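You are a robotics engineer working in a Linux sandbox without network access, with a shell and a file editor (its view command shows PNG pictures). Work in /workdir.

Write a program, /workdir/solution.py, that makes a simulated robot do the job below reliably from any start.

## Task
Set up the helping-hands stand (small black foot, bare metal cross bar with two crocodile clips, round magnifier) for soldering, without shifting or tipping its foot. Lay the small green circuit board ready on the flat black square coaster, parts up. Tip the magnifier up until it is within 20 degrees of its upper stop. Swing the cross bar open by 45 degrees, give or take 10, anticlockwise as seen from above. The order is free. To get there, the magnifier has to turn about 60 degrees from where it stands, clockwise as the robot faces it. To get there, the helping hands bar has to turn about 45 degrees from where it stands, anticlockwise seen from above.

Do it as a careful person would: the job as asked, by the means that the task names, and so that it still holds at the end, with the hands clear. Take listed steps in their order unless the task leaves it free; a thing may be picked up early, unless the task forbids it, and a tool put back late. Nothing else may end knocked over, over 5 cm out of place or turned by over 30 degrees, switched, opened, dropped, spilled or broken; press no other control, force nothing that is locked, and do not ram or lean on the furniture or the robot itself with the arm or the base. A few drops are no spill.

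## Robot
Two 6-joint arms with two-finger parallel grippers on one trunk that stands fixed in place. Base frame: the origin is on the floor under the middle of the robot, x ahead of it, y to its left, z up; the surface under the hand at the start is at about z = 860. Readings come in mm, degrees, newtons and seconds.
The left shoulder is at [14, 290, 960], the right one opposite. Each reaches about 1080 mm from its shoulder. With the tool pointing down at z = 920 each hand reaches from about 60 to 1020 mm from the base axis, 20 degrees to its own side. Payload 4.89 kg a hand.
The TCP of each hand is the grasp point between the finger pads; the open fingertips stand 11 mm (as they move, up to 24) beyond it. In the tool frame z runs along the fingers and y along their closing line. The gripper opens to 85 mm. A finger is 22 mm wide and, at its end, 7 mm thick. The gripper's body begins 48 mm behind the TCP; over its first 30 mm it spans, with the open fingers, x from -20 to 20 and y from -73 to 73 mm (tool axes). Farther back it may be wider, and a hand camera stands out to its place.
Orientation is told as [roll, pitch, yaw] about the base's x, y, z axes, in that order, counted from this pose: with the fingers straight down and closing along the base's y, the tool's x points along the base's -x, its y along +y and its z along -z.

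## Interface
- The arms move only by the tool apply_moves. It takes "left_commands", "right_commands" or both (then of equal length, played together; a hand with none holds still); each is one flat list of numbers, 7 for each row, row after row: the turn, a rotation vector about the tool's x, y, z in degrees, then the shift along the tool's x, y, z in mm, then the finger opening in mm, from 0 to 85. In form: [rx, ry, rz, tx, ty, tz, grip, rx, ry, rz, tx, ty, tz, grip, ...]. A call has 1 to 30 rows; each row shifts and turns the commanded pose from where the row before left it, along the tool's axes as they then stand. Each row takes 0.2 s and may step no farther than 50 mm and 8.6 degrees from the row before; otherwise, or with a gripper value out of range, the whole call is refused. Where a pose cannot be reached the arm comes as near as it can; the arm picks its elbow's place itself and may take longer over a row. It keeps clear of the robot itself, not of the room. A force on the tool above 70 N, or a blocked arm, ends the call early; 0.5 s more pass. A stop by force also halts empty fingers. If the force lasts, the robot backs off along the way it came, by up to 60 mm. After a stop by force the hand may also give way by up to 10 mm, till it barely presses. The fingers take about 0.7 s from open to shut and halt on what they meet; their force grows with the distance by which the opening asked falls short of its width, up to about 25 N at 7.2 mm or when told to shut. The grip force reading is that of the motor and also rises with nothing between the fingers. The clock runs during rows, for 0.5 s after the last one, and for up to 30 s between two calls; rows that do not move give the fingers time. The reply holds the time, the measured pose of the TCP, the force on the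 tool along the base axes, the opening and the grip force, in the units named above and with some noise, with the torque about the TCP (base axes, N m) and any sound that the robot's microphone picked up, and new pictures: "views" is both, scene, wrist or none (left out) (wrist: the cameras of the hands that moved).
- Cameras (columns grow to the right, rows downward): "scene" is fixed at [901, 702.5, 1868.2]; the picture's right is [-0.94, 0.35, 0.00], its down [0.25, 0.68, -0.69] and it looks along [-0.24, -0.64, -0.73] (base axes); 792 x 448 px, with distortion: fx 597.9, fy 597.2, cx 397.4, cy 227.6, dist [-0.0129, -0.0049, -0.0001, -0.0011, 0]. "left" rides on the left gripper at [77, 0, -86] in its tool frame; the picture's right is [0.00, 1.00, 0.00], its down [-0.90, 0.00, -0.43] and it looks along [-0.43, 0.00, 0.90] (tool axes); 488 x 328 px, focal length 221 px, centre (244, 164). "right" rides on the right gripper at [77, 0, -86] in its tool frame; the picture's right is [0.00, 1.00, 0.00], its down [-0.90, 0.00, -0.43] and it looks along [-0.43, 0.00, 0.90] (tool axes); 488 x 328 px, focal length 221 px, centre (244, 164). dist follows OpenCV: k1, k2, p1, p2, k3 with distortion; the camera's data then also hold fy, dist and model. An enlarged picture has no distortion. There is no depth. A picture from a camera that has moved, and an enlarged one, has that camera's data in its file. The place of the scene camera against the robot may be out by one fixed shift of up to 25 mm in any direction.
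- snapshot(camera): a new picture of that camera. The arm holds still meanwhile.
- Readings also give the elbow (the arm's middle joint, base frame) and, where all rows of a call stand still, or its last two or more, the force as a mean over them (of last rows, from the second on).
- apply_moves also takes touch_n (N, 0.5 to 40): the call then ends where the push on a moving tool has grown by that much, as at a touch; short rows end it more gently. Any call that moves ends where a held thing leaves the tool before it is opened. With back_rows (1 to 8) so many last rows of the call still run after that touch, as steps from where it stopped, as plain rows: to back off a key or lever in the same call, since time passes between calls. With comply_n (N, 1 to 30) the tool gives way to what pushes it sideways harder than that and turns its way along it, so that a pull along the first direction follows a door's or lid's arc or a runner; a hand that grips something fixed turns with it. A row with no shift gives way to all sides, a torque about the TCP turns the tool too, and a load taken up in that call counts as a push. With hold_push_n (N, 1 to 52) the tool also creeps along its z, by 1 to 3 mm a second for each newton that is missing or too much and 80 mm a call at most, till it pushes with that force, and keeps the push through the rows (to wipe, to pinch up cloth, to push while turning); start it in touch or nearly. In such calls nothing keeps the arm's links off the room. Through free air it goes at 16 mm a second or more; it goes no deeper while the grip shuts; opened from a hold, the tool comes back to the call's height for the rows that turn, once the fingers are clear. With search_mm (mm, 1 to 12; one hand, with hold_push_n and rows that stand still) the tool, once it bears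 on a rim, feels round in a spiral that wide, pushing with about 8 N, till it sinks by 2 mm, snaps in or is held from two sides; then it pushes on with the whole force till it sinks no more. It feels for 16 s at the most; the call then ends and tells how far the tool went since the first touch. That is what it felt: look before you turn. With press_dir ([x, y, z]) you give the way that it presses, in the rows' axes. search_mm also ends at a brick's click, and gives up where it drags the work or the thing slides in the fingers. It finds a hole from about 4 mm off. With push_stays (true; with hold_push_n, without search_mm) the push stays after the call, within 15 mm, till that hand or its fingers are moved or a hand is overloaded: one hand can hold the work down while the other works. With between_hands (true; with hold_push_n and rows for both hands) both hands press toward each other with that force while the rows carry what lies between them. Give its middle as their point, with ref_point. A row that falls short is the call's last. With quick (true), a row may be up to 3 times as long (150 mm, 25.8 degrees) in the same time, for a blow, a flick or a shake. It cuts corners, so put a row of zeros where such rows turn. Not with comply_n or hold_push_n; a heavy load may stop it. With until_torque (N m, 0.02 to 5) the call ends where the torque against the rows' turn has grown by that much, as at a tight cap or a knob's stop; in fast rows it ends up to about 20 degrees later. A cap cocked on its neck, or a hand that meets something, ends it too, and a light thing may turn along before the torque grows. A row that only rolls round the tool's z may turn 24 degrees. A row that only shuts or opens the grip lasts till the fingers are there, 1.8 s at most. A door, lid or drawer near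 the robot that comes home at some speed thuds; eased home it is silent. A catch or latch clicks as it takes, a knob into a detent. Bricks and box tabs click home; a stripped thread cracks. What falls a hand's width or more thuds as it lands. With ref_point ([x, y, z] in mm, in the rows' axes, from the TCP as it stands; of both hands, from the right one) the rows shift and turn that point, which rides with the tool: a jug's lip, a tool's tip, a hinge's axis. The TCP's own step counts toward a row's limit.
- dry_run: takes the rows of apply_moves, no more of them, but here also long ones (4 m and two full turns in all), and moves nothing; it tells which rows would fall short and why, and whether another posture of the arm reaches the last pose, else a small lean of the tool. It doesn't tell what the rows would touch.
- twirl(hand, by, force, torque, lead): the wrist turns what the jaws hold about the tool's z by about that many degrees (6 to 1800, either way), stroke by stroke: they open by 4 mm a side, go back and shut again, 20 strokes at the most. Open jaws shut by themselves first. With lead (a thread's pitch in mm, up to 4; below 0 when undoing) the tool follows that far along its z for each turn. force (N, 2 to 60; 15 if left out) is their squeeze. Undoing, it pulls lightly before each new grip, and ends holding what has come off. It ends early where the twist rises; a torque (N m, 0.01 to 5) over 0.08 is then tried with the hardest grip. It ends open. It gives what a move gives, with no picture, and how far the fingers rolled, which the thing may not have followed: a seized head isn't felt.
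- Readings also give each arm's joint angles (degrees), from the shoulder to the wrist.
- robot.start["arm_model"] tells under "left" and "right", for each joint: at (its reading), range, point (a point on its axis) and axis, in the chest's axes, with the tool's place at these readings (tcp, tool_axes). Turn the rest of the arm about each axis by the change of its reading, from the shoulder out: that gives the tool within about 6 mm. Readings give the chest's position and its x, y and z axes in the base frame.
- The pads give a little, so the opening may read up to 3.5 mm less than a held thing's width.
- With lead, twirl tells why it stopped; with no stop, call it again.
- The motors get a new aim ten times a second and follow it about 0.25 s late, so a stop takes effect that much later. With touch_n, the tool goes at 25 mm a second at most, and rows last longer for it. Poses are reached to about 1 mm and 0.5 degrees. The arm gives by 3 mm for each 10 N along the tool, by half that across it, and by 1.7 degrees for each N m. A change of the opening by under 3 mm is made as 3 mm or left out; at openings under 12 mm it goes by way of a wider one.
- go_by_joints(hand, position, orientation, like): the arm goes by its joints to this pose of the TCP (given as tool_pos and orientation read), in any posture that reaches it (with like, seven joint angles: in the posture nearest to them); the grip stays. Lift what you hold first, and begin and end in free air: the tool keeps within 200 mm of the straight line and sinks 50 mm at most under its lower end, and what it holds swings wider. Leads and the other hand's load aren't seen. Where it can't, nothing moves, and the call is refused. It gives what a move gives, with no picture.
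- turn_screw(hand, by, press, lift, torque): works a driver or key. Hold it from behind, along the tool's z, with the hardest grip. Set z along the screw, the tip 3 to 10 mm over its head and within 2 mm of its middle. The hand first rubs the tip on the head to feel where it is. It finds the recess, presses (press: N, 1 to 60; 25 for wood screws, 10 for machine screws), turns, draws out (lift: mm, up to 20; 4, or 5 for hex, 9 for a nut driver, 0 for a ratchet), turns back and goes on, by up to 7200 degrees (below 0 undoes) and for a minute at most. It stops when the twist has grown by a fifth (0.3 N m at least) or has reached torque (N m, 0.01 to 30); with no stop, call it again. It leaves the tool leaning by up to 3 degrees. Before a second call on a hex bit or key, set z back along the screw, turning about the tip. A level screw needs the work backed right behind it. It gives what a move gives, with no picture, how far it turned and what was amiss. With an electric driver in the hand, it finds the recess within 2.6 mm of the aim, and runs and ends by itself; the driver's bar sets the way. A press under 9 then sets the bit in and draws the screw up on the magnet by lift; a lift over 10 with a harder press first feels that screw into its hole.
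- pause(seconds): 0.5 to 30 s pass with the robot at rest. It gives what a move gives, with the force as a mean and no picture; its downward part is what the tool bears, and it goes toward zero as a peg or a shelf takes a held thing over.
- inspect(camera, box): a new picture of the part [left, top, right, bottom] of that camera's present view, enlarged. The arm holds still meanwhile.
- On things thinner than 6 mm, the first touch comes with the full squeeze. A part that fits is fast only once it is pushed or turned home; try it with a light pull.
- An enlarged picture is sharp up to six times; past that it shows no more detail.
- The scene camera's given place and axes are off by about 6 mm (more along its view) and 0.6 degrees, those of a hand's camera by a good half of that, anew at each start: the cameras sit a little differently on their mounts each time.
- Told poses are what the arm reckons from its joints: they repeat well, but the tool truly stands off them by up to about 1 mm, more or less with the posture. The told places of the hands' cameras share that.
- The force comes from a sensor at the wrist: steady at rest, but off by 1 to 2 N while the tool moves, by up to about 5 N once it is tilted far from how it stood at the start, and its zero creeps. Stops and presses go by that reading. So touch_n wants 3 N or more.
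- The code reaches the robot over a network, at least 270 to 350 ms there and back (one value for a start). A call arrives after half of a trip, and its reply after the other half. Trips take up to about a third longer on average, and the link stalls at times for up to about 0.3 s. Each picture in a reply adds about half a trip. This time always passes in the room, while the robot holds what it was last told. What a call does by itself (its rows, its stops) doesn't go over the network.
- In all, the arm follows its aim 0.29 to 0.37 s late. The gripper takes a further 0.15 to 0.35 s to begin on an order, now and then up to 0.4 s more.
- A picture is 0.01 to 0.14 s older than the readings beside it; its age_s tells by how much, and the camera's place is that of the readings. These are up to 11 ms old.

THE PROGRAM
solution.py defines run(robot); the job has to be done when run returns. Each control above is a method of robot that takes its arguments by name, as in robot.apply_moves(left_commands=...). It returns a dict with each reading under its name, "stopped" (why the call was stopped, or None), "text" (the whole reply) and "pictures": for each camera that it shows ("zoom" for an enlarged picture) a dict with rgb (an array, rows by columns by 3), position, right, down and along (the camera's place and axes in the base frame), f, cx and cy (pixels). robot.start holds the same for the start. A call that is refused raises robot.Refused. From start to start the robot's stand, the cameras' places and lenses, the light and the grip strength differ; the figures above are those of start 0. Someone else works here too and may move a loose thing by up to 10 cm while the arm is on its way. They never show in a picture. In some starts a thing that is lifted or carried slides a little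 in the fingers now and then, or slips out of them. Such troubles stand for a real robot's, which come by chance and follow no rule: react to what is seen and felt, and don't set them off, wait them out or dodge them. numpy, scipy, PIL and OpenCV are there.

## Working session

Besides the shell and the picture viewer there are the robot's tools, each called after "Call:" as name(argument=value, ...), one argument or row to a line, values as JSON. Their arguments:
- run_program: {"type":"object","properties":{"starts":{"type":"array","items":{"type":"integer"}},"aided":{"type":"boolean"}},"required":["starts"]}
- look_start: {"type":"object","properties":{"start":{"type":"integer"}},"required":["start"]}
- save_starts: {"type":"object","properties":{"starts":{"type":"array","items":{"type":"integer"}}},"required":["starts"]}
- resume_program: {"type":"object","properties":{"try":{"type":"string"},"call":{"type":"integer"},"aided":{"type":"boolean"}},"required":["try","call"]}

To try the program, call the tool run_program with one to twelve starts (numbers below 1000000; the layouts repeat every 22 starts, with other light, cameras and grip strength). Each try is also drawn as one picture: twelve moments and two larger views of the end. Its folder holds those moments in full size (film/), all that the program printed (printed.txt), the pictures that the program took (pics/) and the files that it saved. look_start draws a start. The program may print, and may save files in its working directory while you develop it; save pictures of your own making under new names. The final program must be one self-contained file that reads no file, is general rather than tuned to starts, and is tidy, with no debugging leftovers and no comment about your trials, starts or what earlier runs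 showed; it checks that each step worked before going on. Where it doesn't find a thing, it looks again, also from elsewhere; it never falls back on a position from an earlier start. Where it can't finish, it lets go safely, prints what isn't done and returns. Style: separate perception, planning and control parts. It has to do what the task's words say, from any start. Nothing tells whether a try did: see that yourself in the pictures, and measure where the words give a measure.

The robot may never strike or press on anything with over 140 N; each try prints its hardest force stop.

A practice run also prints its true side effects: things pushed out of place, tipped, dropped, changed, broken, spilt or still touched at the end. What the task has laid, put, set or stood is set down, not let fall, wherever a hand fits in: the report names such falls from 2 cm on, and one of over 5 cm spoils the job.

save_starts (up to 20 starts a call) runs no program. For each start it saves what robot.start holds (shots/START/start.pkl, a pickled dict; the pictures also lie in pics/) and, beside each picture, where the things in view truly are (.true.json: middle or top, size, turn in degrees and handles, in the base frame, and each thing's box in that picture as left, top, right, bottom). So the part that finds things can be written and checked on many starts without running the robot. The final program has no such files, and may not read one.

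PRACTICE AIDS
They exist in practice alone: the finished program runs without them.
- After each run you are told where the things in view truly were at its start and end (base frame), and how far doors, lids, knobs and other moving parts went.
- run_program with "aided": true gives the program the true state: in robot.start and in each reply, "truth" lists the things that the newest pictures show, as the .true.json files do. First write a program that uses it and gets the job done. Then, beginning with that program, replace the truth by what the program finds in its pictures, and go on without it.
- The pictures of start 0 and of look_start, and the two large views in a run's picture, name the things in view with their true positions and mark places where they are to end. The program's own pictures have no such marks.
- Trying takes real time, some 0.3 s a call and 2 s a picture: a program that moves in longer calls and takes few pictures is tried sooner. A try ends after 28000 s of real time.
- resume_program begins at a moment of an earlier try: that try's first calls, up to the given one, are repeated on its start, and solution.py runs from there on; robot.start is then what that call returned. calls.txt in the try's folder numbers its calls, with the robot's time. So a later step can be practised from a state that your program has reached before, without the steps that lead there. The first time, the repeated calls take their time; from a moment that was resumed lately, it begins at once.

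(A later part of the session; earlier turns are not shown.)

View /workdir/runs/021_start102/film.png

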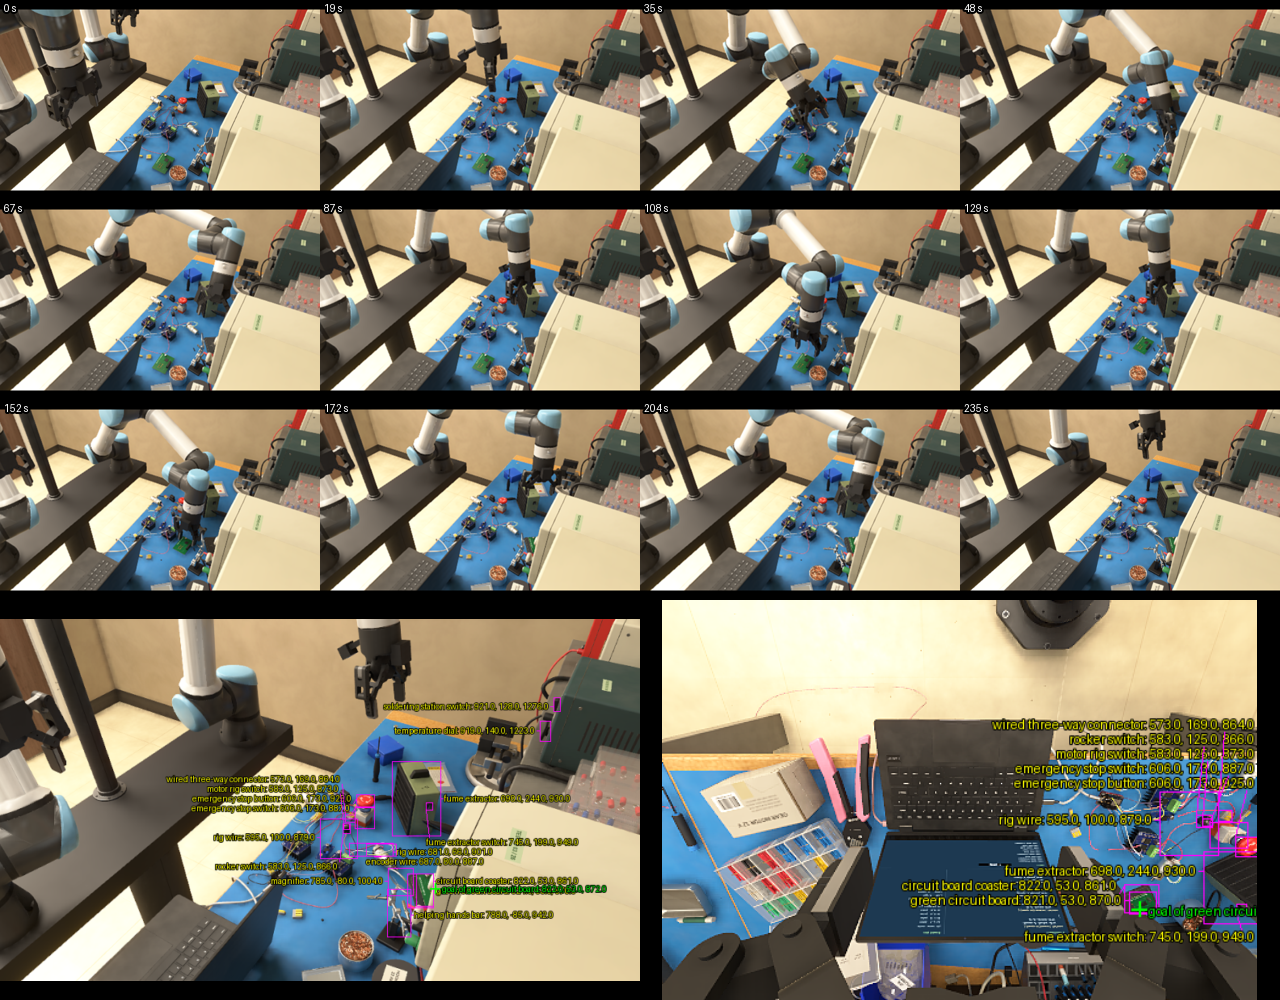

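```bash
cd /workdir && for s in 102 106 108; do echo $s; sed -n 76,112p runs/021_start$s/calls.txt | awk '{printf "%s:%s%s ", $2, substr($4,1,1), ($5?" "$5" "$6" "$7:"")}'; echo; done
```

```text
102
102.8:a 103.1:s 103.7:s 105.7:d 108.4:a 108.7:s 111.7:a 113.2:a 114.7:a 116.2:a 120.3:a 122.0:a 123.7:a 124.0:d 127.9:a 128.2:s 128.7:d 131.4:a 131.7:s 132.3:d 134.8:a 135.1:s 135.6:d 137.9:a 138.2:s 138.8:s 141.0:d 143.9:a 144.2:s 147.2:a 148.7:a 150.2:a 151.7:a 157.3:a 157.6:s 159.6:a 161.7:a 
106
104.5:d 107.2:a 107.5:s 108.2:s 110.3:d 113.4:a 113.8:s 116.7:a 118.2:a 119.6:a 121.1:a 123.8:a 125.6:a 127.3:a 127.7:d 131.8:a 132.1:s 132.6:d 135.3:a 135.7:s 136.2:d 139.0:a 139.3:s 139.8:d 142.2:a 142.5:s 143.2:s 145.8:d 148.4:a 148.7:s 151.6:a 153.3:a 154.7:a 156.4:a 162.6:a 162.9:s 164.9:a 
108
106.2:d 109.0:a 109.3:s 109.9:s 112.1:d 115.3:a 115.6:s 118.7:a 120.3:a 121.8:a 123.4:a 130.2:a 130.5:s 132.6:a 134.8:a 136.3:a 138.1:a 138.5:d 141.8:a 142.2:s 142.6:d 145.4:a 145.7:s 146.3:d 148.9:a 149.2:s 149.7:d 152.1:a 152.4:s 153.0:d 155.2:a 155.5:s 160.1:a 161.5:a 162.9:a 164.5:a 166.1:a 
```

```bash
cd /workdir && cmp sol.py solution.py && echo same && wc -l solution.py && sed -n 1,380p solution.py
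```

```text
same
1091 solution.py
"""Set up a helping-hands stand for soldering.

The left hand does all the work and looks through its own camera. It tips the
magnifier up, lays the circuit board on the coaster and swings the cross bar,
and it measures the result of each step before it goes on.

Lengths are in mm and angles in degrees, in the base frame unless noted.
"""

import itertools
from typing import NamedTuple

import cv2
import numpy as np
from scipy.optimize import least_squares
from scipy.spatial.transform import Rotation


class Unfinished(Exception):
    """A step cannot be carried on."""


# ---------------------------------------------------------------------------
# Geometry
# ---------------------------------------------------------------------------

X, Y, Z = np.eye(3)
FINGERS_DOWN = np.diag([-1.0, 1.0, -1.0])


def unit(vectors):
    return vectors / np.maximum(np.linalg.norm(vectors, axis=-1, keepdims=True), 1e-9)


def rotation(vector):
    return Rotation.from_rotvec(vector, degrees=True).as_matrix()


def rotation_vector(matrix):
    return Rotation.from_matrix(matrix).as_rotvec(degrees=True)


def azimuth(vector):
    return np.degrees(np.arctan2(vector[1], vector[0]))


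def wrapped(angle, period=360.0):
    return (angle + period / 2) % period - period / 2


def ramp(values, low, high):
    return np.clip((values - low) / (high - low), 0.0, 1.0)


class Pose:
    """A place and three axes (the columns of a rotation matrix)."""

    def __init__(self, at=(0.0, 0.0, 0.0), axes=np.eye(3)):
        self.at, self.axes = np.array(at, float), axes

    def __matmul__(self, other):
        return Pose(self.place(other.at), self.axes @ other.axes)

    def inverse(self):
        return Pose(-self.at @ self.axes, self.axes.T)

    def place(self, points):
        return points @ self.axes.T + self.at

    def shifted(self, vector):
        return Pose(self.at + vector, self.axes)

    def backed(self, distance):
        return self.shifted(-distance * self.axes[:, 2])

    def toward(self, other, share):
        turn = rotation(share * rotation_vector(self.axes.T @ other.axes))
        return Pose(self.at + share * (other.at - self.at), self.axes @ turn)

    def gap(self, other):
        """Distance and angle to another pose."""
        return (np.linalg.norm(other.at - self.at),
                np.linalg.norm(rotation_vector(self.axes.T @ other.axes)))


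def subdivided(path, step, turn):
    """The poses after the first along a path, at most a step and a turn apart."""
    poses = []
    for start, end in zip(path, path[1:]):
        distance, angle = start.gap(end)
        count = max(1, int(np.ceil(max(distance / step, angle / turn))))
        poses += [start.toward(end, (k + 1) / count) for k in range(count)]
    return poses


# ---------------------------------------------------------------------------
# Perception: pictures
# ---------------------------------------------------------------------------

MAT_COLOUR = np.array([53.0, 110.0, 158.0])


def white_balance(rgb):
    """Gains that give the blue bench mat its usual colour."""
    pixels = rgb.reshape(-1, 3)[::5].astype(float)
    red, green, blue = pixels.T
    mat = (blue > 1.6 * red + 10) & (blue > 70) & (green > 0.5 * blue) & (green < blue)
    return MAT_COLOUR / np.median(pixels[mat], axis=0) if mat.mean() > 0.02 else np.ones(3)


def off_blue(rgb):
    return (rgb[..., 0] - rgb[..., 2]) / 105.0


def greenness(rgb):
    return (rgb[..., 1] - np.maximum(rgb[..., 0], rgb[..., 2])) / 45.0


def is_mat(rgb):
    return ramp((rgb[..., 2] - rgb[..., 0]) / (rgb[..., 2] + rgb[..., 0] + 20), 0.17, 0.3)


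def is_green(rgb):
    return ramp(greenness(rgb), 0.1, 0.4)


def is_black(rgb):
    return (1 - is_mat(rgb)) * ramp(rgb.max(axis=-1), 90.0, 60.0)


def is_dull(rgb):
    return (1 - is_mat(rgb)) * ramp(rgb.max(axis=-1), 170.0, 120.0)


class View:
    """A picture with its camera. The mount (shift and turn) corrects the told camera."""

    def __init__(self, picture, mount, parent=None):
        self.raw = np.ascontiguousarray(picture["rgb"], np.uint8)
        self.enlarged = parent is not None
        self.gains = parent.gains if self.enlarged else white_balance(self.raw)
        self.rgb = cv2.GaussianBlur((self.raw * self.gains).astype(np.float32), (0, 0), 0.7)
        self.size = np.array(self.raw.shape[1::-1])
        self.f = float(picture["f"])
        self.centre = np.array([picture["cx"], picture["cy"]], float) - 0.5
        axes = np.array([picture[key] for key in ("right", "down", "along")], float).T
        self.told = Pose(picture["position"], Rotation.from_matrix(axes).as_matrix())
        self.remount(mount)

    def remount(self, mount):
        camera = self.told @ Pose(mount[:3], rotation(mount[3:]))
        self.eye, self.axes = camera.at, camera.axes

    def project(self, points):
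        """The pixels of points, and the pixels per mm there."""
        local = (points - self.eye) @ self.axes
        scale = self.f / np.maximum(local[..., 2], 1.0)
        return self.centre + local[..., :2] * scale[..., None], scale

    def rays(self, pixels):
        return unit(np.c_[(pixels - self.centre) / self.f, np.ones(len(pixels))] @ self.axes.T)

    def contains(self, pixels):
        return ((pixels >= 2) & (pixels <= self.size - 3)).all(axis=-1)

    def colours(self, pixels):
        return cv2.remap(self.rgb, pixels.astype(np.float32), None, cv2.INTER_LINEAR,
                         borderMode=cv2.BORDER_REPLICATE)

    def read(self, image, pixels):
        """Values of an image of this view's size, and zero outside it."""
        spots = np.clip(np.rint(pixels), 0, self.size - 1).astype(int)
        return image[spots[..., 1], spots[..., 0]] * self.contains(pixels)

    def box(self, point, radius):
        """The part of the picture round a point, or None if that is out of view."""
        pixel, scale = self.project(point)
        if not self.contains(pixel):
            return None
        half = np.minimum(radius * scale * self.size / self.size[1], self.size / 2)
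        pixel = np.clip(pixel, half, self.size - half)
        return [int(v) for v in np.r_[pixel - half, pixel + half]]


# ---------------------------------------------------------------------------
# Perception: what the things look like
# ---------------------------------------------------------------------------

class Slab:
    """A flat block, told from its ground by a colour test and an edge channel."""

    def __init__(self, size, corner, channel, figure, ground):
        self.half = np.array(size) / 2
        self.corner, self.channel, self.figure, self.ground = corner, channel, figure, ground

    def corners(self):
        return np.array(list(itertools.product((-1, 1), repeat=3))) * self.half

    def outline(self, eye):
        """Points of the silhouette with their tangents and outward directions."""
        spacing = np.linspace(-1, 1, 16)[:, None]
        points, outward = [], []
        for i, sign in itertools.product((0, 1), (1, -1)):
            out, along = sign * np.eye(3)[i], np.eye(3)[1 - i]
            height = -self.half[2] if eye @ out > self.half[i] else self.half[2]
            points.append(out * self.half[i] + Z * height
                          + spacing * along * (self.half[1 - i] - self.corner))
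            outward.append(np.tile(out, (len(spacing), 1)))
        return np.vstack(points), np.cross(Z, np.vstack(outward)), np.vstack(outward)

    def response(self, strip, offsets, blur):
        return self.channel(strip(offsets - blur)) - self.channel(strip(offsets + blur))


class Board(Slab):
    """The coaster's edge on the mat is as great a step as the board's, so green must lie inside."""

    def response(self, strip, offsets, blur):
        return super().response(strip, offsets, blur) * self.figure(strip(offsets - 2.5 * blur))


class Ring:
    """A thin round rim in its xy plane, with the stem toward -x."""

    def __init__(self, radius, tube):
        angles = np.radians(np.arange(-160, 161, 5))[:, None]
        self.outward = np.cos(angles) * X + np.sin(angles) * Y
        self.points, self.tube = radius * self.outward, tube

    def outline(self, eye):
        """Seen edge on, the rim's two halves run together and give no points."""
        shown = np.full(len(self.points), abs(unit(eye)[2]) > 0.2)
        return self.points[shown], np.cross(Z, self.outward)[shown], self.outward[shown]

    def response(self, strip, offsets, blur):
        inner, outer = (np.linalg.norm(strip(offsets + side - blur) - strip(offsets + side + blur),
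                                       axis=-1) for side in (-self.tube, self.tube))
        return np.sqrt(inner * outer) / 150.0


BOARD = Board((79.5, 54.5, 1.6), 4.0, greenness, is_green, lambda rgb: 1 - is_green(rgb))
COASTER = Slab((91.4, 91.4, 2.8), 9.0, off_blue, is_dull, is_mat)
FOOT = Slab((46.4, 49.5, 7.0), 4.0, off_blue, is_black, is_mat)
RIM = Ring(26.4, 1.6)
BOARD_RISE = 3.8            # the board's middle over what its small feet stand on
BOARD_PARTS = 11.0          # the tallest part over the board's middle
BOARD_WIDTH = 2 * BOARD.half[1]
BOARD_ON_COASTER = (COASTER.half[2] + BOARD_RISE) * Z

# The stand, from the point on the bench under the bar's axis; y runs along the bar.
STAND_MIDDLE = np.array([0.0, 15.0, 85.0])
FOOT_MIDDLE = np.array([0.3, 1.4, 3.5])
LENS_HINGE = np.array([0.0, 26.9, 102.8])
LENS_ARM = np.array([0.0, 32.1, 29.6])
LENS_NORMAL = unit(np.array([0.817, 0.457, -0.352]))
LENS_OUTWARD = unit(LENS_ARM - LENS_NORMAL * (LENS_ARM @ LENS_NORMAL))
LENS_ON_HINGE = Pose(LENS_ARM,
                     np.c_[LENS_OUTWARD, np.cross(LENS_NORMAL, LENS_OUTWARD), LENS_NORMAL])
LENS_STOPS = (-40.0, 70.0)
STAND_RODS = np.array([     # from, to and radius of the post, the bar and the two clips
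    [0, 2, 0, 0, 2, 80, 14], [-4, 38, 73, 6, -37, 92, 12],
    [-8, 40, 69, -37, 64, 47, 6], [12, -30, 88, 13, 15, 89, 6]], float)


class Stand(NamedTuple):
    x: float
    y: float
    z: float
    yaw: float
    bar: float
    lens: float

    def base(self):
        return Pose(self[:3], rotation(self.yaw * Z))

    def top(self):
        return Pose(self[:3], rotation((self.yaw + self.bar) * Z))

    def rim(self):
        return self.top() @ Pose(LENS_HINGE, rotation(self.lens * X)) @ LENS_ON_HINGE

    def parts(self):
        return [(FOOT, self.base() @ Pose(FOOT_MIDDLE)), (RIM, self.rim())]


# ---------------------------------------------------------------------------
# Perception: fitting outlines to edges, and calibrating the camera's mount
# ---------------------------------------------------------------------------

MOUNT_SPREAD = np.array([4.0, 4.0, 4.0, 0.3, 0.3, 0.3])


class Edges:
    """The edges that a view shows within reach of one part's outline."""

    STEPS = 41

    def __init__(self, view, part, shape, pose, reach):
        local, tangents, outward = shape.outline(pose.inverse().place(view.eye))
        pixels, scale = view.project(pose.place(local))
        along, away = (unit(view.project(pose.place(local + 0.1 * step))[0] - pixels)
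                       for step in (tangents, outward))
        normals = along[:, ::-1] * [1, -1]
        normals *= np.where((normals * away).sum(axis=1) < 0, -1, 1)[:, None]
        shown = view.contains(pixels)
        shift, found = np.zeros(len(local)), shown

        def strip(offsets):
            spots = pixels[:, None] + normals[:, None] * (offsets * scale[:, None])[..., None]
            return np.mean([view.colours(spots + (side * along * scale[:, None])[:, None])
                            for side in (-0.6, 0.0, 0.6)], axis=0)

        if shown.any():
            offsets, spacing = np.linspace(-reach, reach, self.STEPS, retstep=True)
            response = shape.response(strip, offsets, np.maximum(1.0 / scale, 0.3)[:, None])
            peak = np.clip(response.argmax(axis=1), 1, self.STEPS - 2)
            before, top, after = (response[np.arange(len(peak)), peak + k] for k in (-1, 0, 1))
            bend = np.minimum(before - 2 * top + after, -1e-6)
            shift = offsets[peak] + spacing * (before - after) / (2 * bend)
            found = shown & (top > 0.12) & (top >= before) & (top >= after)
        self.view, self.part, self.shown = view, part, int(shown.sum())
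        self.local, self.normals = local[found], normals[found]
        self.pixels = (pixels + normals * (shift * scale)[:, None])[found]
        self.noise = np.hypot(0.2 * scale, 0.3)[found]

    def errors(self, parts):
        pixels, _ = self.view.project(parts[self.part][1].place(self.local))
        return ((pixels - self.pixels) * self.normals).sum(axis=1) / self.noise


def match_edges(views, parts, reach):
    return [Edges(view, k, shape, pose, reach)
            for view in views for k, (shape, pose) in enumerate(parts)]


def softened(errors, tolerance):
    """Residuals whose squares sum to a Cauchy loss, so that outliers count little."""
    return tolerance * np.sign(errors) * np.sqrt(np.log1p((errors / tolerance) ** 2))


def fit(views, parts_at, spread, reaches):
    """The change that lays the parts on their edges, and each part's share of edges met."""
    change = np.zeros(len(spread))
    for reach in reaches:
        matches = match_edges(views, parts_at(change), reach)

        def errors(trial):
            parts = parts_at(trial)
            return np.concatenate([softened(edges.errors(parts), reach) for edges in matches]
                                  + [trial / spread])

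        change = least_squares(errors, change, method="lm", x_scale=1.0, ftol=1e-4).x
    parts = parts_at(change)
    met, shown = np.zeros(len(parts)), np.zeros(len(parts))
    for edges in matches:
        met[edges.part] += (np.abs(edges.errors(parts)) < 2).sum()
        shown[edges.part] += edges.shown
    return change, met / np.maximum(shown, 48)


def fit_stand(views, guess, spread=(5, 5, 2, 8, 8, 8), reaches=(4.0, 2.0, 1.2)):
    change, support = fit(views, lambda c: Stand(*(guess + c)).parts(), np.array(spread), reaches)
    return Stand(*(guess + change)), support


def fit_slab(views, slab, guess, spread, reaches=(6.0, 3.0, 1.5)):
    """The spread is that of a shift along, and a turn about, the slab's own axes."""
    def moved(change):
        return guess @ Pose(change[:3], rotation(change[3:]))

    change, support = fit(views, lambda c: [(slab, moved(c))], np.array(spread), reaches)
    return moved(change), support[0]


def ray_gaps(first, second, first_pixels, second_pixels):
    """By how many pixels matched rays of two views miss each other."""
    base = unit(second.eye - first.eye)
    rays = first.rays(first_pixels), second.rays(second_pixels)
    normals = np.cross(base, rays[0]), np.cross(base, rays[1])
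    length = np.sqrt((normals[0] ** 2 + normals[1] ** 2).sum(axis=1) + 1e-6)
```

```bash
cd /workdir && sed -n 380,740p solution.py
```

```text
    length = np.sqrt((normals[0] ** 2 + normals[1] ** 2).sum(axis=1) + 1e-6)
    return first.f * (normals[0] * rays[1]).sum(axis=1) / length


def match_features(views):
    sift = cv2.SIFT_create(contrastThreshold=0.02, enable_precise_upscale=True)
    features = []
    for view in views:
        keys, codes = sift.detectAndCompute(cv2.cvtColor(view.raw, cv2.COLOR_RGB2GRAY), None)
        if len(keys) > 10:
            features.append((view, np.array([key.pt for key in keys]), codes))
    pairs = []
    for (a, a_pixels, a_codes), (b, b_pixels, b_codes) in itertools.combinations(features, 2):
        good = [best for best, rival in cv2.BFMatcher().knnMatch(a_codes, b_codes, k=2)
                if best.distance < 0.7 * rival.distance]
        if len(good) >= 8 and np.linalg.norm(a.eye - b.eye) > 30:
            here, there = a_pixels[[m.queryIdx for m in good]], b_pixels[[m.trainIdx for m in good]]
            on_hand = np.linalg.norm(here - there, axis=1) < 2
            keep = (np.abs(ray_gaps(a, b, here, there)) < 10) & ~on_hand
            pairs.append((a, b, here[keep], there[keep]))
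    return pairs


def calibrate(views, mount, stand=None):
    """Find the mount at which the views agree with each other and with the stand's shape."""
    pairs = match_features([view for view in views if not view.enlarged])
    close = [view for view in views if view.enlarged]
    state = np.r_[mount, stand or []]
    for tolerance in (3.0, 1.2):
        matches = match_edges(close, Stand(*state[6:]).parts(), 1.5) if stand else []

        def errors(trial):
            for view in views:
                view.remount(trial[:6])
            parts = Stand(*trial[6:]).parts() if stand else []
            return np.concatenate([softened(ray_gaps(*pair) / 0.35, tolerance) for pair in pairs]
                                  + [0.5 * softened(e.errors(parts), tolerance) for e in matches]
                                  + [trial[:6] / MOUNT_SPREAD])

        state = least_squares(errors, state, ftol=1e-5).x
        errors(state)
    return state[:6]


# ---------------------------------------------------------------------------
# Perception: finding the things
# ---------------------------------------------------------------------------

CELL = 2.5
FLAT = (6.0, 6.0, 0.3, 0.1, 0.1, 8.0)
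LOOSE = (6.0, 6.0, 4.0, 3.0, 3.0, 8.0)
HELD = (8.0, 0.5, 0.5, 0.3, 8.0, 1.0)


def search_slab(views, slab, middle, extent, count):
    """The likeliest level poses of a slab round a point, from the views seen as from above."""
    steps = np.arange(-extent, extent + CELL, CELL)
    grid = middle + steps[:, None, None] * X + steps[None, :, None] * Y
    maps = []
    for view in views:
        pixels, _ = view.project(grid + Z * slab.half[2])
        rgb, shown = view.colours(pixels), view.contains(pixels)
        maps.append([np.float32(test(rgb) * shown) for test in (slab.figure, slab.ground)])
    span = int(np.hypot(*slab.half[:2]) / CELL) + 6
    cells = CELL * np.arange(-span, span + 1)
    patch = cells[:, None, None] * X + cells[None, :, None] * Y
    yaws = np.arange(0.0, 180.0 if slab is BOARD else 90.0, 7.5)
    scores = []
    for yaw in yaws:
        beyond = (np.abs(patch @ rotation(yaw * Z)) - slab.half)[..., :2].max(axis=-1)
        inner, border = (np.float32(mask / mask.sum())
                         for mask in (beyond < -1, (beyond > 1.5) & (beyond < 8)))
        each = [cv2.filter2D(figure, -1, inner) * cv2.filter2D(ground, -1, border)
                for figure, ground in maps]
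        scores.append(np.sort(each, axis=0)[-2:].mean(axis=0))
    best, turn = np.max(scores, axis=0), np.argmax(scores, axis=0)
    poses = []
    while len(poses) < count and best.max() > 0.35:
        cell = np.unravel_index(best.argmax(), best.shape)
        poses.append(Pose(grid[cell], rotation(yaws[turn[cell]] * Z)))
        best[np.linalg.norm(grid - grid[cell], axis=-1) < slab.half[1]] = 0
    return poses


def find_slab(views, slab, middle, extent, spread):
    """The pose of the board or the coaster near a point, or None."""
    fits = [fit_slab(views, slab, guess, spread)
            for guess in search_slab(views, slab, middle, extent, 3)]
    pose, support = max(fits, key=lambda found: found[1], default=(None, 0.0))
    return pose if support > 0.5 else None


def find_held_board(views, expected):
    """The pose of the board in the fingers, where it may have slid along or drooped."""
    fits = [fit_slab(views, BOARD, expected @ Pose(along * X), HELD, (12.0, 5.0, 2.0, 1.5))
            for along in (0.0, -12.0, 12.0)]
    pose, support = max(fits, key=lambda found: found[1])
    return pose if support > 0.6 else expected


def search_lens(views, foot):
    """The likeliest angles of the bar (in the base frame) and the lens over a foot."""
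    headings = np.arange(-180.0, 180.0, 3.0)
    lenses = np.arange(LENS_STOPS[0], LENS_STOPS[1] + 1, 3.0)
    rims = np.array([Stand(0, 0, 0, 0, 0, lens).rim().place(RIM.points[::2]) for lens in lenses])
    points = np.array([rims @ rotation(heading * Z).T for heading in headings]) + foot
    score = np.zeros(points.shape[:2])
    for view in views:
        pixels, scale = view.project(points)
        width = float(np.clip(RIM.tube * np.median(scale), 1.0, 12.0))
        disc = cv2.getStructuringElement(cv2.MORPH_ELLIPSE, (2 * int(2 * width) + 1,) * 2)
        streaks = ramp(cv2.morphologyEx(view.rgb[..., 0], cv2.MORPH_TOPHAT, disc), 10.0, 45.0)
        near, around = (cv2.GaussianBlur(streaks, (0, 0), blur) for blur in (width, 4 * width))
        score += view.read(near - around, pixels).mean(axis=-1)
    angles = []
    for _ in range(3):
        i, j = np.unravel_index(score.argmax(), score.shape)
        angles.append((headings[i], lenses[j]))
        score[np.ix_(abs(wrapped(headings - headings[i])) < 8, abs(lenses - lenses[j]) < 8)] = -1
    return angles


def is_stand(support):
    return support[0] > 0.3 and support[1] > 0.42


def find_stand(views, middle, extent, yaw=None):
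    """The stand near a point on the bench, or None. A known yaw tells the foot's sides apart."""
    fits = []
    for foot in search_slab(views, FOOT, middle + Z * FOOT.half[2], extent, 6):
        under = foot.at - Z * FOOT.half[2]
        for heading, lens in search_lens(views, under):
            near = heading if yaw is None else yaw
            side = near + wrapped(azimuth(foot.axes[:, 0]) - near, 90.0)
            fits.append(fit_stand(views, Stand(*under, side, wrapped(heading - side), lens)))
    stand, support = max(fits, key=lambda found: found[1].prod(), default=(None, (0.0, 0.0)))
    return stand if is_stand(support) else None


class Room:
    """How much room there is round points: low down, as much as bare mat shows behind them."""

    LOW = 85.0

    def __init__(self, views, stand, flat_things):
        self.bench, self.maps = stand.z, []
        for view in views:
            bare = np.uint8(is_mat(view.rgb) > 0.5)
            for points in flat_things:
                pixels, _ = view.project(points)
                if np.abs(pixels).max() < 2000:
                    cv2.fillConvexPoly(bare, cv2.convexHull(np.int32(pixels)), 1)
            bare[[0, -1]], bare[:, [0, -1]] = 0, 0
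            self.maps.append((view, cv2.distanceTransform(bare, cv2.DIST_L2, 3)))
        top, rim = stand.top(), stand.rim().place(RIM.points[::8])
        self.rods = [(top.place(rod[:3]), top.place(rod[3:6]), rod[6]) for rod in STAND_RODS]
        self.rods += [(a, b, 3.0) for a, b in zip(rim, np.roll(rim, 1, axis=0))]

    def off_clutter(self, points):
        room = np.zeros(len(points))
        for view, distances in self.maps:
            pixels, scale = view.project(points)
            room = np.maximum(room, view.read(distances, pixels) / scale)
        return room

    def off_stand(self, points):
        room = np.full(len(points), np.inf)
        for start, end, radius in self.rods:
            share = np.clip((points - start) @ (end - start) / np.sum((end - start) ** 2), 0, 1)
            nearest = start + share[:, None] * (end - start)
            room = np.minimum(room, np.linalg.norm(points - nearest, axis=1) - radius)
        return room

    def crowding(self, points, margin):
        """A cost that grows as the points come near the stand or the clutter."""
        low = points[points[:, 2] < self.bench + self.LOW]
        return (np.sum(ramp(self.off_clutter(low), margin, 0.0) ** 2)
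                + 20 * np.sum(ramp(self.off_stand(points), 18.0, 0.0) ** 2))


# ---------------------------------------------------------------------------
# Planning
# ---------------------------------------------------------------------------

SHOULDER = np.array([14.0, 290.0, 960.0])
BENCH = np.array([700.0, 50.0, 860.0])      # the middle of the part of the bench in reach
CAMERA_AT = np.array([77.0, 0.0, -86.0])
CAMERA_ALONG = unit(np.array([-0.43, 0.0, 0.9]))
OPEN = 85.0
SAFE_HEIGHT = 205.0                         # over the bench: clear of the raised magnifier

LENS_AIM, LENS_LEAST = 61.0, 54.0
BAR_SWING, BAR_SLACK = 45.0, 6.0
RIM_OPENING, FACE_OPENING, BOARD_OPENING, BOARD_SQUEEZE = 72.0, 30.0, 68.0, 40.0
HOVER = 45.0
CARRY_HEIGHTS = (28.0, 40.0, 70.0, 185.0)


def tool_axes(heading, lean):
    """Fingers down, then leaning out toward the heading; the camera looks that way too."""
    return rotation(heading * Z) @ rotation(-lean * Y) @ FINGERS_DOWN


def fingertip(opening):
    """How far the fingertips stand beyond the TCP; they swing on 57.5 mm links."""
    return np.sqrt(57.5 ** 2 - (opening / 2 - 5.5) ** 2) - 33.0


def hand_points(opening):
    """Points on the fingers, knuckles, body and camera, in the tool frame."""
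    half, tip = opening / 2, fingertip(opening)
    profile = [(half, tip), (half + 7, tip), (half + 8, tip - 12), (half + 10, tip - 24),
               (half + 16, tip - 36), (half + 30, tip - 50), (half / 2 + 45, tip - 65), (70, -70)]
    points = [(x, side * y, z) for y, z in profile for side in (-1, 1) for x in (-11, 0, 11)]
    points += [(x, y, z) for x in (-38, 38) for y in (-25, 0, 25) for z in (-70, -100, -130)]
    points += [(x, y, z) for x in (60, 100) for y in (-25, 0, 25) for z in (-78, -110)]
    return np.array(points, float)


def survey_poses(wide):
    """High poses from which the camera sees the bench, each from another side."""
    if wide:
        poses = ((-140, 300, 10, 15), (-20, 240, -25, 20), (-180, 0, 0, 5), (-60, -140, -20, 15))
    else:
        poses = ((-70, 130, -12, 12), (0, 90, -65, 10), (-60, -20, -10, 22), (-50, -80, 25, 8))
    return [Pose(BENCH + [x, y, 315.0], tool_axes(heading, lean)) for x, y, heading, lean in poses]


def view_poses(target, distance, swing, lean):
    """Poses that aim the camera at a target, the later ones easier to reach."""
    for extra in (0, 6, 12, 20):
        axes = tool_axes(azimuth(target - SHOULDER) + swing, lean + extra)
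        yield Pose(target - axes @ (CAMERA_AT + distance * CAMERA_ALONG), axes)


def routes(start, goal, bench):
    """Ways to a goal over the top of things, the later ones drawn in toward the shoulder."""
    for inward in (0.0, 30.0, 70.0):
        route = []
        for pose in (start, goal):
            short = bench + SAFE_HEIGHT - pose.at[2]
            if short > 0:
                high = pose.backed(short / max(-pose.axes[2, 2], 0.6))
                route.append(high.shifted(inward * unit((SHOULDER - high.at) * [1, 1, 0])))
        yield route + [goal]


def grip_on_rim(back, closing, distance):
    """A tool pose in the rim's frame, from the way back along the tool and its closing line."""
    return Pose(distance * back, np.c_[np.cross(back, closing), closing, -back])


def edge_grips():
    """Across the magnifier's rim, from its front."""
    return [grip_on_rim(rotation(angle * Y) @ X, -Y, -3.0) for angle in (35, 40, 30, 48)]


def face_grips():
    """On the two faces of the magnifier's rim."""
    return [grip_on_rim(rotation(-angle * Z) @ X, Z, 18.0) for angle in (50, 56, 44, 62)]


def tipping_path(stand, grip):
    """The grip's arc about the magnifier's hinge, bearing lightly down on the foot."""
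    count = max(2, int(abs(LENS_AIM - stand.lens) / 3))
    return [(stand._replace(lens=lens).rim() @ grip).shifted(-2.0 * Z)
            for lens in np.linspace(stand.lens, LENS_AIM, count + 1)]


def swinging_path(stand, grip, bar):
    """The grip's arc about the bar's axis, pressing the foot down so that it cannot turn.

    The arm is a spring, so the press is an aim below the grip. It leans toward the axis,
    as the magnifier's hinge stands over the foot's edge, and it makes up for the arm's sag.
    """
    def pressed(angle, share):
        turned = stand._replace(bar=angle)
        pose = turned.rim() @ grip
        sag = rotation(0.6 * share * unit(np.cross(Z, pose.at - SHOULDER)))
        return Pose(pose.at + share * turned.top().axes @ [0.0, -2.0, -10.0], sag @ pose.axes)

    count = max(1, int(np.ceil(abs(bar - stand.bar) / 7)))
    angles = [*np.linspace(stand.bar, bar, count + 1), bar]
    return [pressed(stand.bar, 0.5)] + [pressed(angle, 1.0) for angle in angles]


def board_plans(board, coaster, room):
    """Grips on the board's long edges, in its frame, each with a goal square on the coaster.

    First come those that leave the hand most room at both ends and turn it least.
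    """
    def awkwardness(pose):
        descent = [pose.shifted(height * Z).place(hand_points(BOARD_OPENING))
                   for height in (2, 12, 24, 36)]
        aside = wrapped(azimuth(-pose.axes[:, 0]) - azimuth(pose.at - SHOULDER))
        return room.crowding(np.vstack(descent), 8.0) + abs(aside) / 6

    goals = [coaster @ Pose(BOARD_ON_COASTER, rotation(90.0 * k * Z)) for k in range(4)]
    ranked = []
    for heading, lean, along in itertools.product((0, 180), (8, 16, 26), (0, -10, 10, -20, 20)):
        tips = np.array([along, 0.0, 0.3 + 11 * np.sin(np.radians(lean)) - BOARD_RISE])
        grip = Pose(tips, tool_axes(heading, lean)).backed(fingertip(BOARD_WIDTH))
        cost = awkwardness(board @ grip) + lean / 2 + abs(along) / 3
        ranked += [(cost + awkwardness(goal @ grip) + goal.gap(board)[1] / 6, grip, goal)
                   for goal in goals]
    return [entry[1:] for entry in sorted(ranked, key=lambda entry: entry[0])]


def carry_path(board, goal, grip, room):
    """Tool poses that take the board low over the bench, over bare mat where there is any.

    A plan is a height, then for each of three bends its offset to the side, then its
    share of the board's turn. The best plain bow is improved one number at a time.
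    """
    edge = BOARD.outline(Z)[0][::3]
    hand = grip.place(hand_points(BOARD_WIDTH))
    load = np.vstack([edge, edge / 2, edge / 2 + BOARD_PARTS * Z, hand])
    across = np.cross(Z, unit(goal.at - board.at))

    def path(plan):
        bends = [Pose(board.toward(goal, share).at + aside * across, board.toward(goal, turn).axes)
                 for share, aside, turn in zip((0.25, 0.5, 0.75), plan[1:4], plan[4:])]
        return [pose.shifted(plan[0] * Z) for pose in (board, *bends, goal)]

    def cost(plan):
        poses = path(plan)
        swept = [a.toward(b, k / 4) for a, b in zip(poses, poses[1:]) for k in range(4)]
        under = np.vstack([pose.place(edge) for pose in swept]) - plan[0] * Z
        return (room.crowding(np.vstack([pose.place(load) for pose in swept]), 20.0)
                + 0.1 * room.crowding(under, 4.0) + np.abs(plan[1:4]).sum() / 30 + 2 * plan[0]
                + np.abs(np.diff([0.0, *plan[4:], 1.0])).sum())

    best = min((np.array([height, 0.8 * bow, bow, 0.7 * bow, *turns])
                for height in CARRY_HEIGHTS for bow in range(-120, 121, 15)
                for turns in ((0.0, 0.0, 0.5), (0.25, 0.5, 0.75), (0.5, 1.0, 1.0))), key=cost)
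    for size in (2.0, 1.0, 1.0, 0.5):
        for step in size * np.diag([0.0, 8.0, 8.0, 8.0, 0.25, 0.25, 0.25])[1:]:
            best = min((best, best + step, best - step), key=cost)
    return [pose @ grip for pose in path(best)]


def way_back(path, pose):
    """The poses of a path that have been passed on the way to a pose, the last first."""
    detours = [a.gap(pose)[0] + pose.gap(b)[0] - a.gap(b)[0] for a, b in zip(path, path[1:])]
    return path[int(np.argmin(detours))::-1]


def lies_on(board, coaster):
    """Whether the board lies flat, well on the middle of the coaster."""
    offset = coaster.inverse().place(board.at) - BOARD_ON_COASTER
    level = board.axes[2, 2] > np.cos(np.radians(5))
    return level and np.hypot(*offset[:2]) < 7 and abs(offset[2]) < 7


# ---------------------------------------------------------------------------
# Control: the arm and its camera
# ---------------------------------------------------------------------------

class Arm:
    """One arm. Its aim is the pose last commanded, which a load bends the tool away from."""
```

```bash
cd /workdir && sed -n 740,1100p solution.py; ls
```

```text
    def __init__(self, robot, hand):
        self.robot, self.hand, self.reply = robot, hand, robot.start
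        self.aim = self.pose()
        self.opening = float(np.clip(self.width(), 0.0, OPEN))

    def pose(self):
        turn = Rotation.from_euler("xyz", self.reply[self.hand + "_orientation"], degrees=True)
        return Pose(self.reply[self.hand + "_tool_pos"], turn.as_matrix() @ FINGERS_DOWN)

    def width(self):
        return self.reply[self.hand + "_gripper_width"]

    def commands(self, poses):
        steps = [start.inverse() @ end for start, end in zip(poses, poses[1:])]
        rows = [[*rotation_vector(step.axes), *step.at, self.opening] for step in steps]
        return {self.hand + "_commands": [float(value) for row in rows for value in row]}

    def reaches(self, path):
        poses = subdivided([self.aim] + path[:-1][::1 + len(path) // 8] + path[-1:], 150.0, 30.0)
        try:
            reply = self.robot.dry_run(**self.commands([self.aim] + poses))
        except self.robot.Refused:
            return False
        return "fall short" not in reply["text"]

    def drive(self, path, step=35.0, turn=7.5, **options):
        """Go on from the aim through a path; False if the call was cut short."""
        poses = [self.aim] + subdivided([self.aim] + path, step, turn)
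        for first in range(0, len(poses) - 1, 30):
            part = poses[first:first + 31]
            self.reply = self.robot.apply_moves(**self.commands(part), **options)
            self.aim = part[-1]
            if self.reply["stopped"] or "out of reach" in self.reply["text"]:
                self.aim = self.pose()
                return False
        return True

    def move(self, path, step=35.0, **options):
        """Go through free air, counted from where the tool really is; True on arrival."""
        self.aim = self.pose()
        return self.drive(path + path[-1:], step, **options) and self.pose().gap(path[-1])[0] < 5

    def trim(self, pose):
        """Take out what a move has left between the tool and a pose."""
        for _ in range(2):
            distance, angle = self.pose().gap(pose)
            if distance > 0.35 or angle > 0.2:
                self.move([pose])
        self.aim = pose

    def fingers(self, *openings):
        for self.opening in openings:
            self.drive([self.aim])
        return self.width()


class Camera:
    """The left hand's camera, with what is known of how it sits on its mount."""

    def __init__(self, robot):
        self.robot, self.mount, self.album = robot, np.zeros(6), []

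    def look(self, details=()):
        """A picture, followed by enlargements round the given (point, radius) pairs."""
        whole = View(self.robot.snapshot(camera="left")["pictures"]["left"], self.mount)
        self.album.append(whole)
        boxes = [whole.box(point, radius) for point, radius in details]
        replies = [self.robot.inspect(camera="left", box=box) for box in boxes if box]
        return [whole] + [View(reply["pictures"]["zoom"], self.mount, whole) for reply in replies]

    def calibrate(self, enlarged=(), stand=None):
        self.mount = calibrate(self.album[-12:] + list(enlarged), self.mount, stand)
        for view in self.album:
            view.remount(self.mount)


# ---------------------------------------------------------------------------
# Control: the job
# ---------------------------------------------------------------------------

class Job:
    """The three steps, each with its check. A sight is a swing of the heading and a lean."""

    TRIES = 4
    STAND_SIGHTS = ((-60, 30), (-24, 14), (15, 22), (15, 42))
    FLAT_SIGHTS = ((0, 12), (-40, 8), (25, 22), (-20, 30))

    def __init__(self, robot):
        self.robot, self.arm, self.camera = robot, Arm(robot, "left"), Camera(robot)
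        self.bench = BENCH[2]
        self.stand = self.first_stand = self.board = self.coaster = None

    # Getting about and looking.

    def park_other_hand(self):
        other = Arm(self.robot, "right")
        rest = np.array([380.0, -380.0, max(other.aim.at[2], self.bench + 400)])
        other.move([Pose(rest, other.aim.axes)])

    def travel(self, goals, then=()):
        """Go to the first goal in reach, from which the poses that follow are in reach too."""
        for goal in goals:
            for route in routes(self.arm.pose(), goal, self.bench):
                if self.arm.reaches(route + list(then)):
                    if not self.arm.move(route):
                        raise Unfinished("the arm was stopped on its way")
                    return True
        return False

    def survey(self, wide=False):
        self.arm.opening = OPEN
        return [self.camera.look()[0] for pose in survey_poses(wide) if self.travel([pose])]

    def find_anywhere(self, name, find, views=()):
        """Look for a thing in the given views, then in new ones of the whole bench."""
        middle = np.r_[BENCH[:2], self.bench]
        found = find(views, middle, 480.0) if views else None
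        for wide in (False, True):
            if found is None:
                views = self.survey(wide)
                found = find(views, middle, 480.0) if views else None
        if found is None:
            raise Unfinished("the %s is nowhere to be seen" % name)
        return found

    def prepare(self):
        """Make room, calibrate the camera and note how the stand stands."""
        self.park_other_hand()
        views = self.camera.look() + self.survey()
        self.camera.calibrate()
        self.stand = self.find_anywhere("stand", find_stand, views)
        self.measure_stand(calibrating=True)
        self.first_stand, self.bench = self.stand, self.stand.z
        return True

    def measure_stand(self, calibrating=False):
        """The stand's place and angles, from close views of where it was last."""
        for _ in range(self.TRIES):
            guess, views = self.stand, []
            self.arm.opening = OPEN
            for swing, lean in self.STAND_SIGHTS:
                if self.travel(view_poses(guess.base().place(STAND_MIDDLE), 240.0, swing, lean)):
                    views += self.camera.look([(guess.base().at, 45.0), (guess.rim().at, 42.0)])
            whole = [view for view in views if not view.enlarged]
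            close = [view for view in views if view.enlarged]
            if calibrating:
                self.camera.calibrate(close)
            stand, support = fit_stand(close, fit_stand(whole, guess, reaches=(6.0, 3.0))[0])
            if is_stand(support):
                if calibrating:
                    self.camera.calibrate(close, stand)
                self.stand = fit_stand(close, stand, reaches=(1.5, 1.2))[0]
                return
            self.stand = self.find_anywhere(
                "stand", lambda *where: find_stand(*where, yaw=guess.yaw), whole)
        raise Unfinished("the stand cannot be measured")

    def measure_flat(self, name, slab, last, rise, spread):
        """The pose of the board or the coaster, from two new views of where it was last."""
        def find(views, middle, extent):
            return find_slab(views, slab, middle + rise * Z, extent, spread)

        pose = last or self.find_anywhere(name, find, self.camera.album)
        self.arm.opening = OPEN
        for attempt in range(self.TRIES):
            sights = self.FLAT_SIGHTS[2 * (attempt % 2):][:2]
            views = [self.camera.look()[0] for swing, lean in sights
                     if self.travel(view_poses(pose.at, 330.0, swing, lean))]
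            found = find(views, np.r_[pose.at[:2], self.bench], 160.0) if views else None
            if found:
                return found
            if attempt % 2:
                pose = self.find_anywhere(name, find)
        raise Unfinished("the %s cannot be measured" % name)

    # The magnifier and the bar.

    def stand_unmoved(self):
        stand, support = fit_stand(self.camera.look(), self.stand, (2, 2, 0.3, 2, 2, 2), (4.0, 2.0))
        return support[0] > 0.25 and stand.base().gap(self.stand.base())[0] < 3

    def work_on_rim(self, grips, path_for, opening, squeeze, widths):
        """Grip the magnifier's rim and take it along a path; False if it was not held.

        The fingers open while they still bear lightly down, so the foot is never unloaded.
        """
        arm = self.arm
        arm.opening = opening
        for grip in grips:
            pose, path = self.stand.rim() @ grip, path_for(grip)
            if self.travel([pose.backed(80)], [pose] + path + [path[-1].backed(80)]):
                break
        else:
            raise Unfinished("the magnifier is out of reach")
        if not self.stand_unmoved():
            return False
        held = False
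        if arm.move([pose], step=10.0, touch_n=6):
            arm.trim(pose)
            held = widths[0] < arm.fingers(*squeeze) < widths[1]
            if held:
                arm.drive(path, turn=8.5)
                arm.drive([arm.pose().shifted(-2.5 * Z)])
            arm.fingers(opening)
        arm.move([arm.pose().backed(80)], step=15.0)
        return held

    def lens_done(self):
        return self.stand.lens >= LENS_LEAST

    def tip_lens(self):
        if self.work_on_rim(edge_grips(), lambda grip: tipping_path(self.stand, grip),
                            RIM_OPENING, (58.0, 44.0), (46.5, 57.0)):
            self.stand = self.stand._replace(lens=LENS_AIM)
        self.measure_stand()

    def bar_done(self):
        return abs(self.stand.bar - self.first_stand.bar - BAR_SWING) <= BAR_SLACK

    def swing_bar(self):
        bar = self.first_stand.bar + BAR_SWING
        if self.work_on_rim(face_grips(), lambda grip: swinging_path(self.stand, grip, bar),
                            FACE_OPENING, (12.0, 0.0), (1.0, 9.0)):
            self.stand = self.stand._replace(bar=bar)
        self.measure_stand()

    # The board.

    def measure_board_and_coaster(self):
        self.coaster = self.measure_flat("coaster", COASTER, self.coaster, COASTER.half[2], FLAT)
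        self.board = self.measure_flat("board", BOARD, self.board, BOARD_RISE, LOOSE)

    def board_done(self):
        self.measure_board_and_coaster()
        return lies_on(self.board, self.coaster)

    def room(self):
        board = self.board.place(BOARD.corners() * [1.08, 1.1, 1])
        coaster = self.coaster.place(COASTER.corners() * 1.05)
        return Room(self.camera.album, self.stand,
                    [np.vstack([board, board + BOARD_PARTS * Z]), coaster])

    def reach_over_board(self):
        """Bring the open fingers over the board; the grip, the board's goal and the way there."""
        room = self.room()
        self.arm.opening = BOARD_OPENING
        for grip, goal in board_plans(self.board, self.coaster, room)[:20]:
            pose, path = self.board @ grip, carry_path(self.board, goal, grip, room)
            if self.travel([pose.shifted(HOVER * Z)], [pose] + path + [goal @ grip]):
                return grip, goal, path
        raise Unfinished("the board is out of reach")

    def grasp_board(self, grip):
        """Close the fingers on the board, unless it has been moved meanwhile."""
        arm = self.arm
        board, support = fit_slab(self.camera.look(), BOARD, self.board, FLAT)
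        if support < 0.5 or board.gap(self.board)[0] > 3:
            return False
        if arm.move([(board @ grip).shifted(3 * Z)], step=8.0, touch_n=5):
            arm.move([board @ grip], step=2.0)
            return abs(arm.fingers(BOARD_WIDTH + 3.5, BOARD_SQUEEZE) - BOARD_WIDTH) < 4
        return False

    def holds_board(self):
        return self.arm.opening == BOARD_SQUEEZE and self.arm.width() > BOARD_SQUEEZE + 3

    def aim_board(self, grip, goal):
        """Bring the board square over the coaster, however it now sits in the fingers.

        False if the coaster is no longer there.
        """
        views = self.camera.look()
        coaster, support = fit_slab(views, COASTER, self.coaster, FLAT)
        if support < 0.3:
            return False
        held = find_held_board(views, self.arm.pose() @ grip.inverse())
        goal = coaster @ self.coaster.inverse() @ goal
        self.arm.move([(goal @ held.inverse() @ self.arm.pose()).shifted(8 * Z)], 8.0, touch_n=5)
        return True

    def set_board_down(self):
        """Lower a held board until it bears on what is under it, and open the fingers."""
        arm = self.arm
        if self.holds_board():
            drop = arm.pose().at[2] - self.bench - fingertip(arm.width()) + 6
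            arm.move([arm.pose().shifted(-drop * Z)], step=2.0, touch_n=4)
        arm.fingers(BOARD_OPENING)

    def lay_board(self):
        """Take the board to the coaster; if that fails with the board in hand, put it back."""
        arm = self.arm
        if not self.stand_unmoved():
            self.measure_stand()
        grip, goal, path = self.reach_over_board()
        if self.grasp_board(grip):
            arrived = arm.move(path, step=12.0)
            if self.holds_board() and not (arrived and self.aim_board(grip, goal)):
                arm.move(way_back(path, arm.pose()), step=12.0)
            self.board = arm.pose() @ grip.inverse()
        self.set_board_down()
        arm.move([arm.pose().shifted(HOVER * Z)], step=15.0)

    # The whole.

    def let_go(self):
        """Leave whatever is held safely, and lift the hand clear."""
        if self.holds_board():
            self.set_board_down()
        elif self.arm.opening < OPEN:
            self.arm.fingers(min(OPEN, self.arm.width() + 15))
        self.travel(survey_poses(False))

    def attempt(self, step, *arguments):
        """The result of a step; if it breaks off, say why and let go."""
        try:
            return step(*arguments)
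        except (Unfinished, self.robot.Refused) as trouble:
            print("Broke off:", trouble)
            if step != self.let_go:
                self.attempt(self.let_go)
            return False

    def carry_out(self, done, act):
        for _ in range(self.TRIES):
            if done():
                return True
            act()
        return done()

    def work(self):
        """Do the steps, then go over them again; what is still amiss after that."""
        steps = {"the magnifier is not tipped up": (self.lens_done, self.tip_lens),
                 "the board is not on the coaster": (self.board_done, self.lay_board),
                 "the cross bar is not swung open": (self.bar_done, self.swing_bar)}
        if not (self.attempt(self.prepare) or self.attempt(self.prepare)):
            return list(steps)
        for step in steps.values():
            self.attempt(self.carry_out, *step)
        amiss = [text for text, step in steps.items() if not self.attempt(self.carry_out, *step)]
        distance, angle = self.stand.base().gap(self.first_stand.base())
        if distance > 5 or angle > 5:
            amiss.append("the stand's foot is %.0f mm and %.0f degrees from where it stood"
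                         % (distance, angle))
        return amiss


def run(robot):
    job = Job(robot)
    amiss = job.work()
    job.attempt(job.let_go)
    print("Not done: " + "; ".join(amiss) if amiss else "Done.")
C5.pkl
M.pkl
__pycache__
aided1.py
cl.py
cloud.npy
cloud.py
coll.py
collect.py
dbg.py
dev.py
exp1.py
kin.py
lib0.py
lib1.py
mont.py
per.py
pics
runs
shots
show.py
sm.py
sol.py
sol_v1.py
solution.py
start0
summ.py
t1.py
t10.py
t11.py
t12.py
t13.py
t14.py
t15.py
t16.py
t17.py
t2.py
t3.py
t4.py
t5.py
t6.py
t7.py
t8.py
t9.py
v
```

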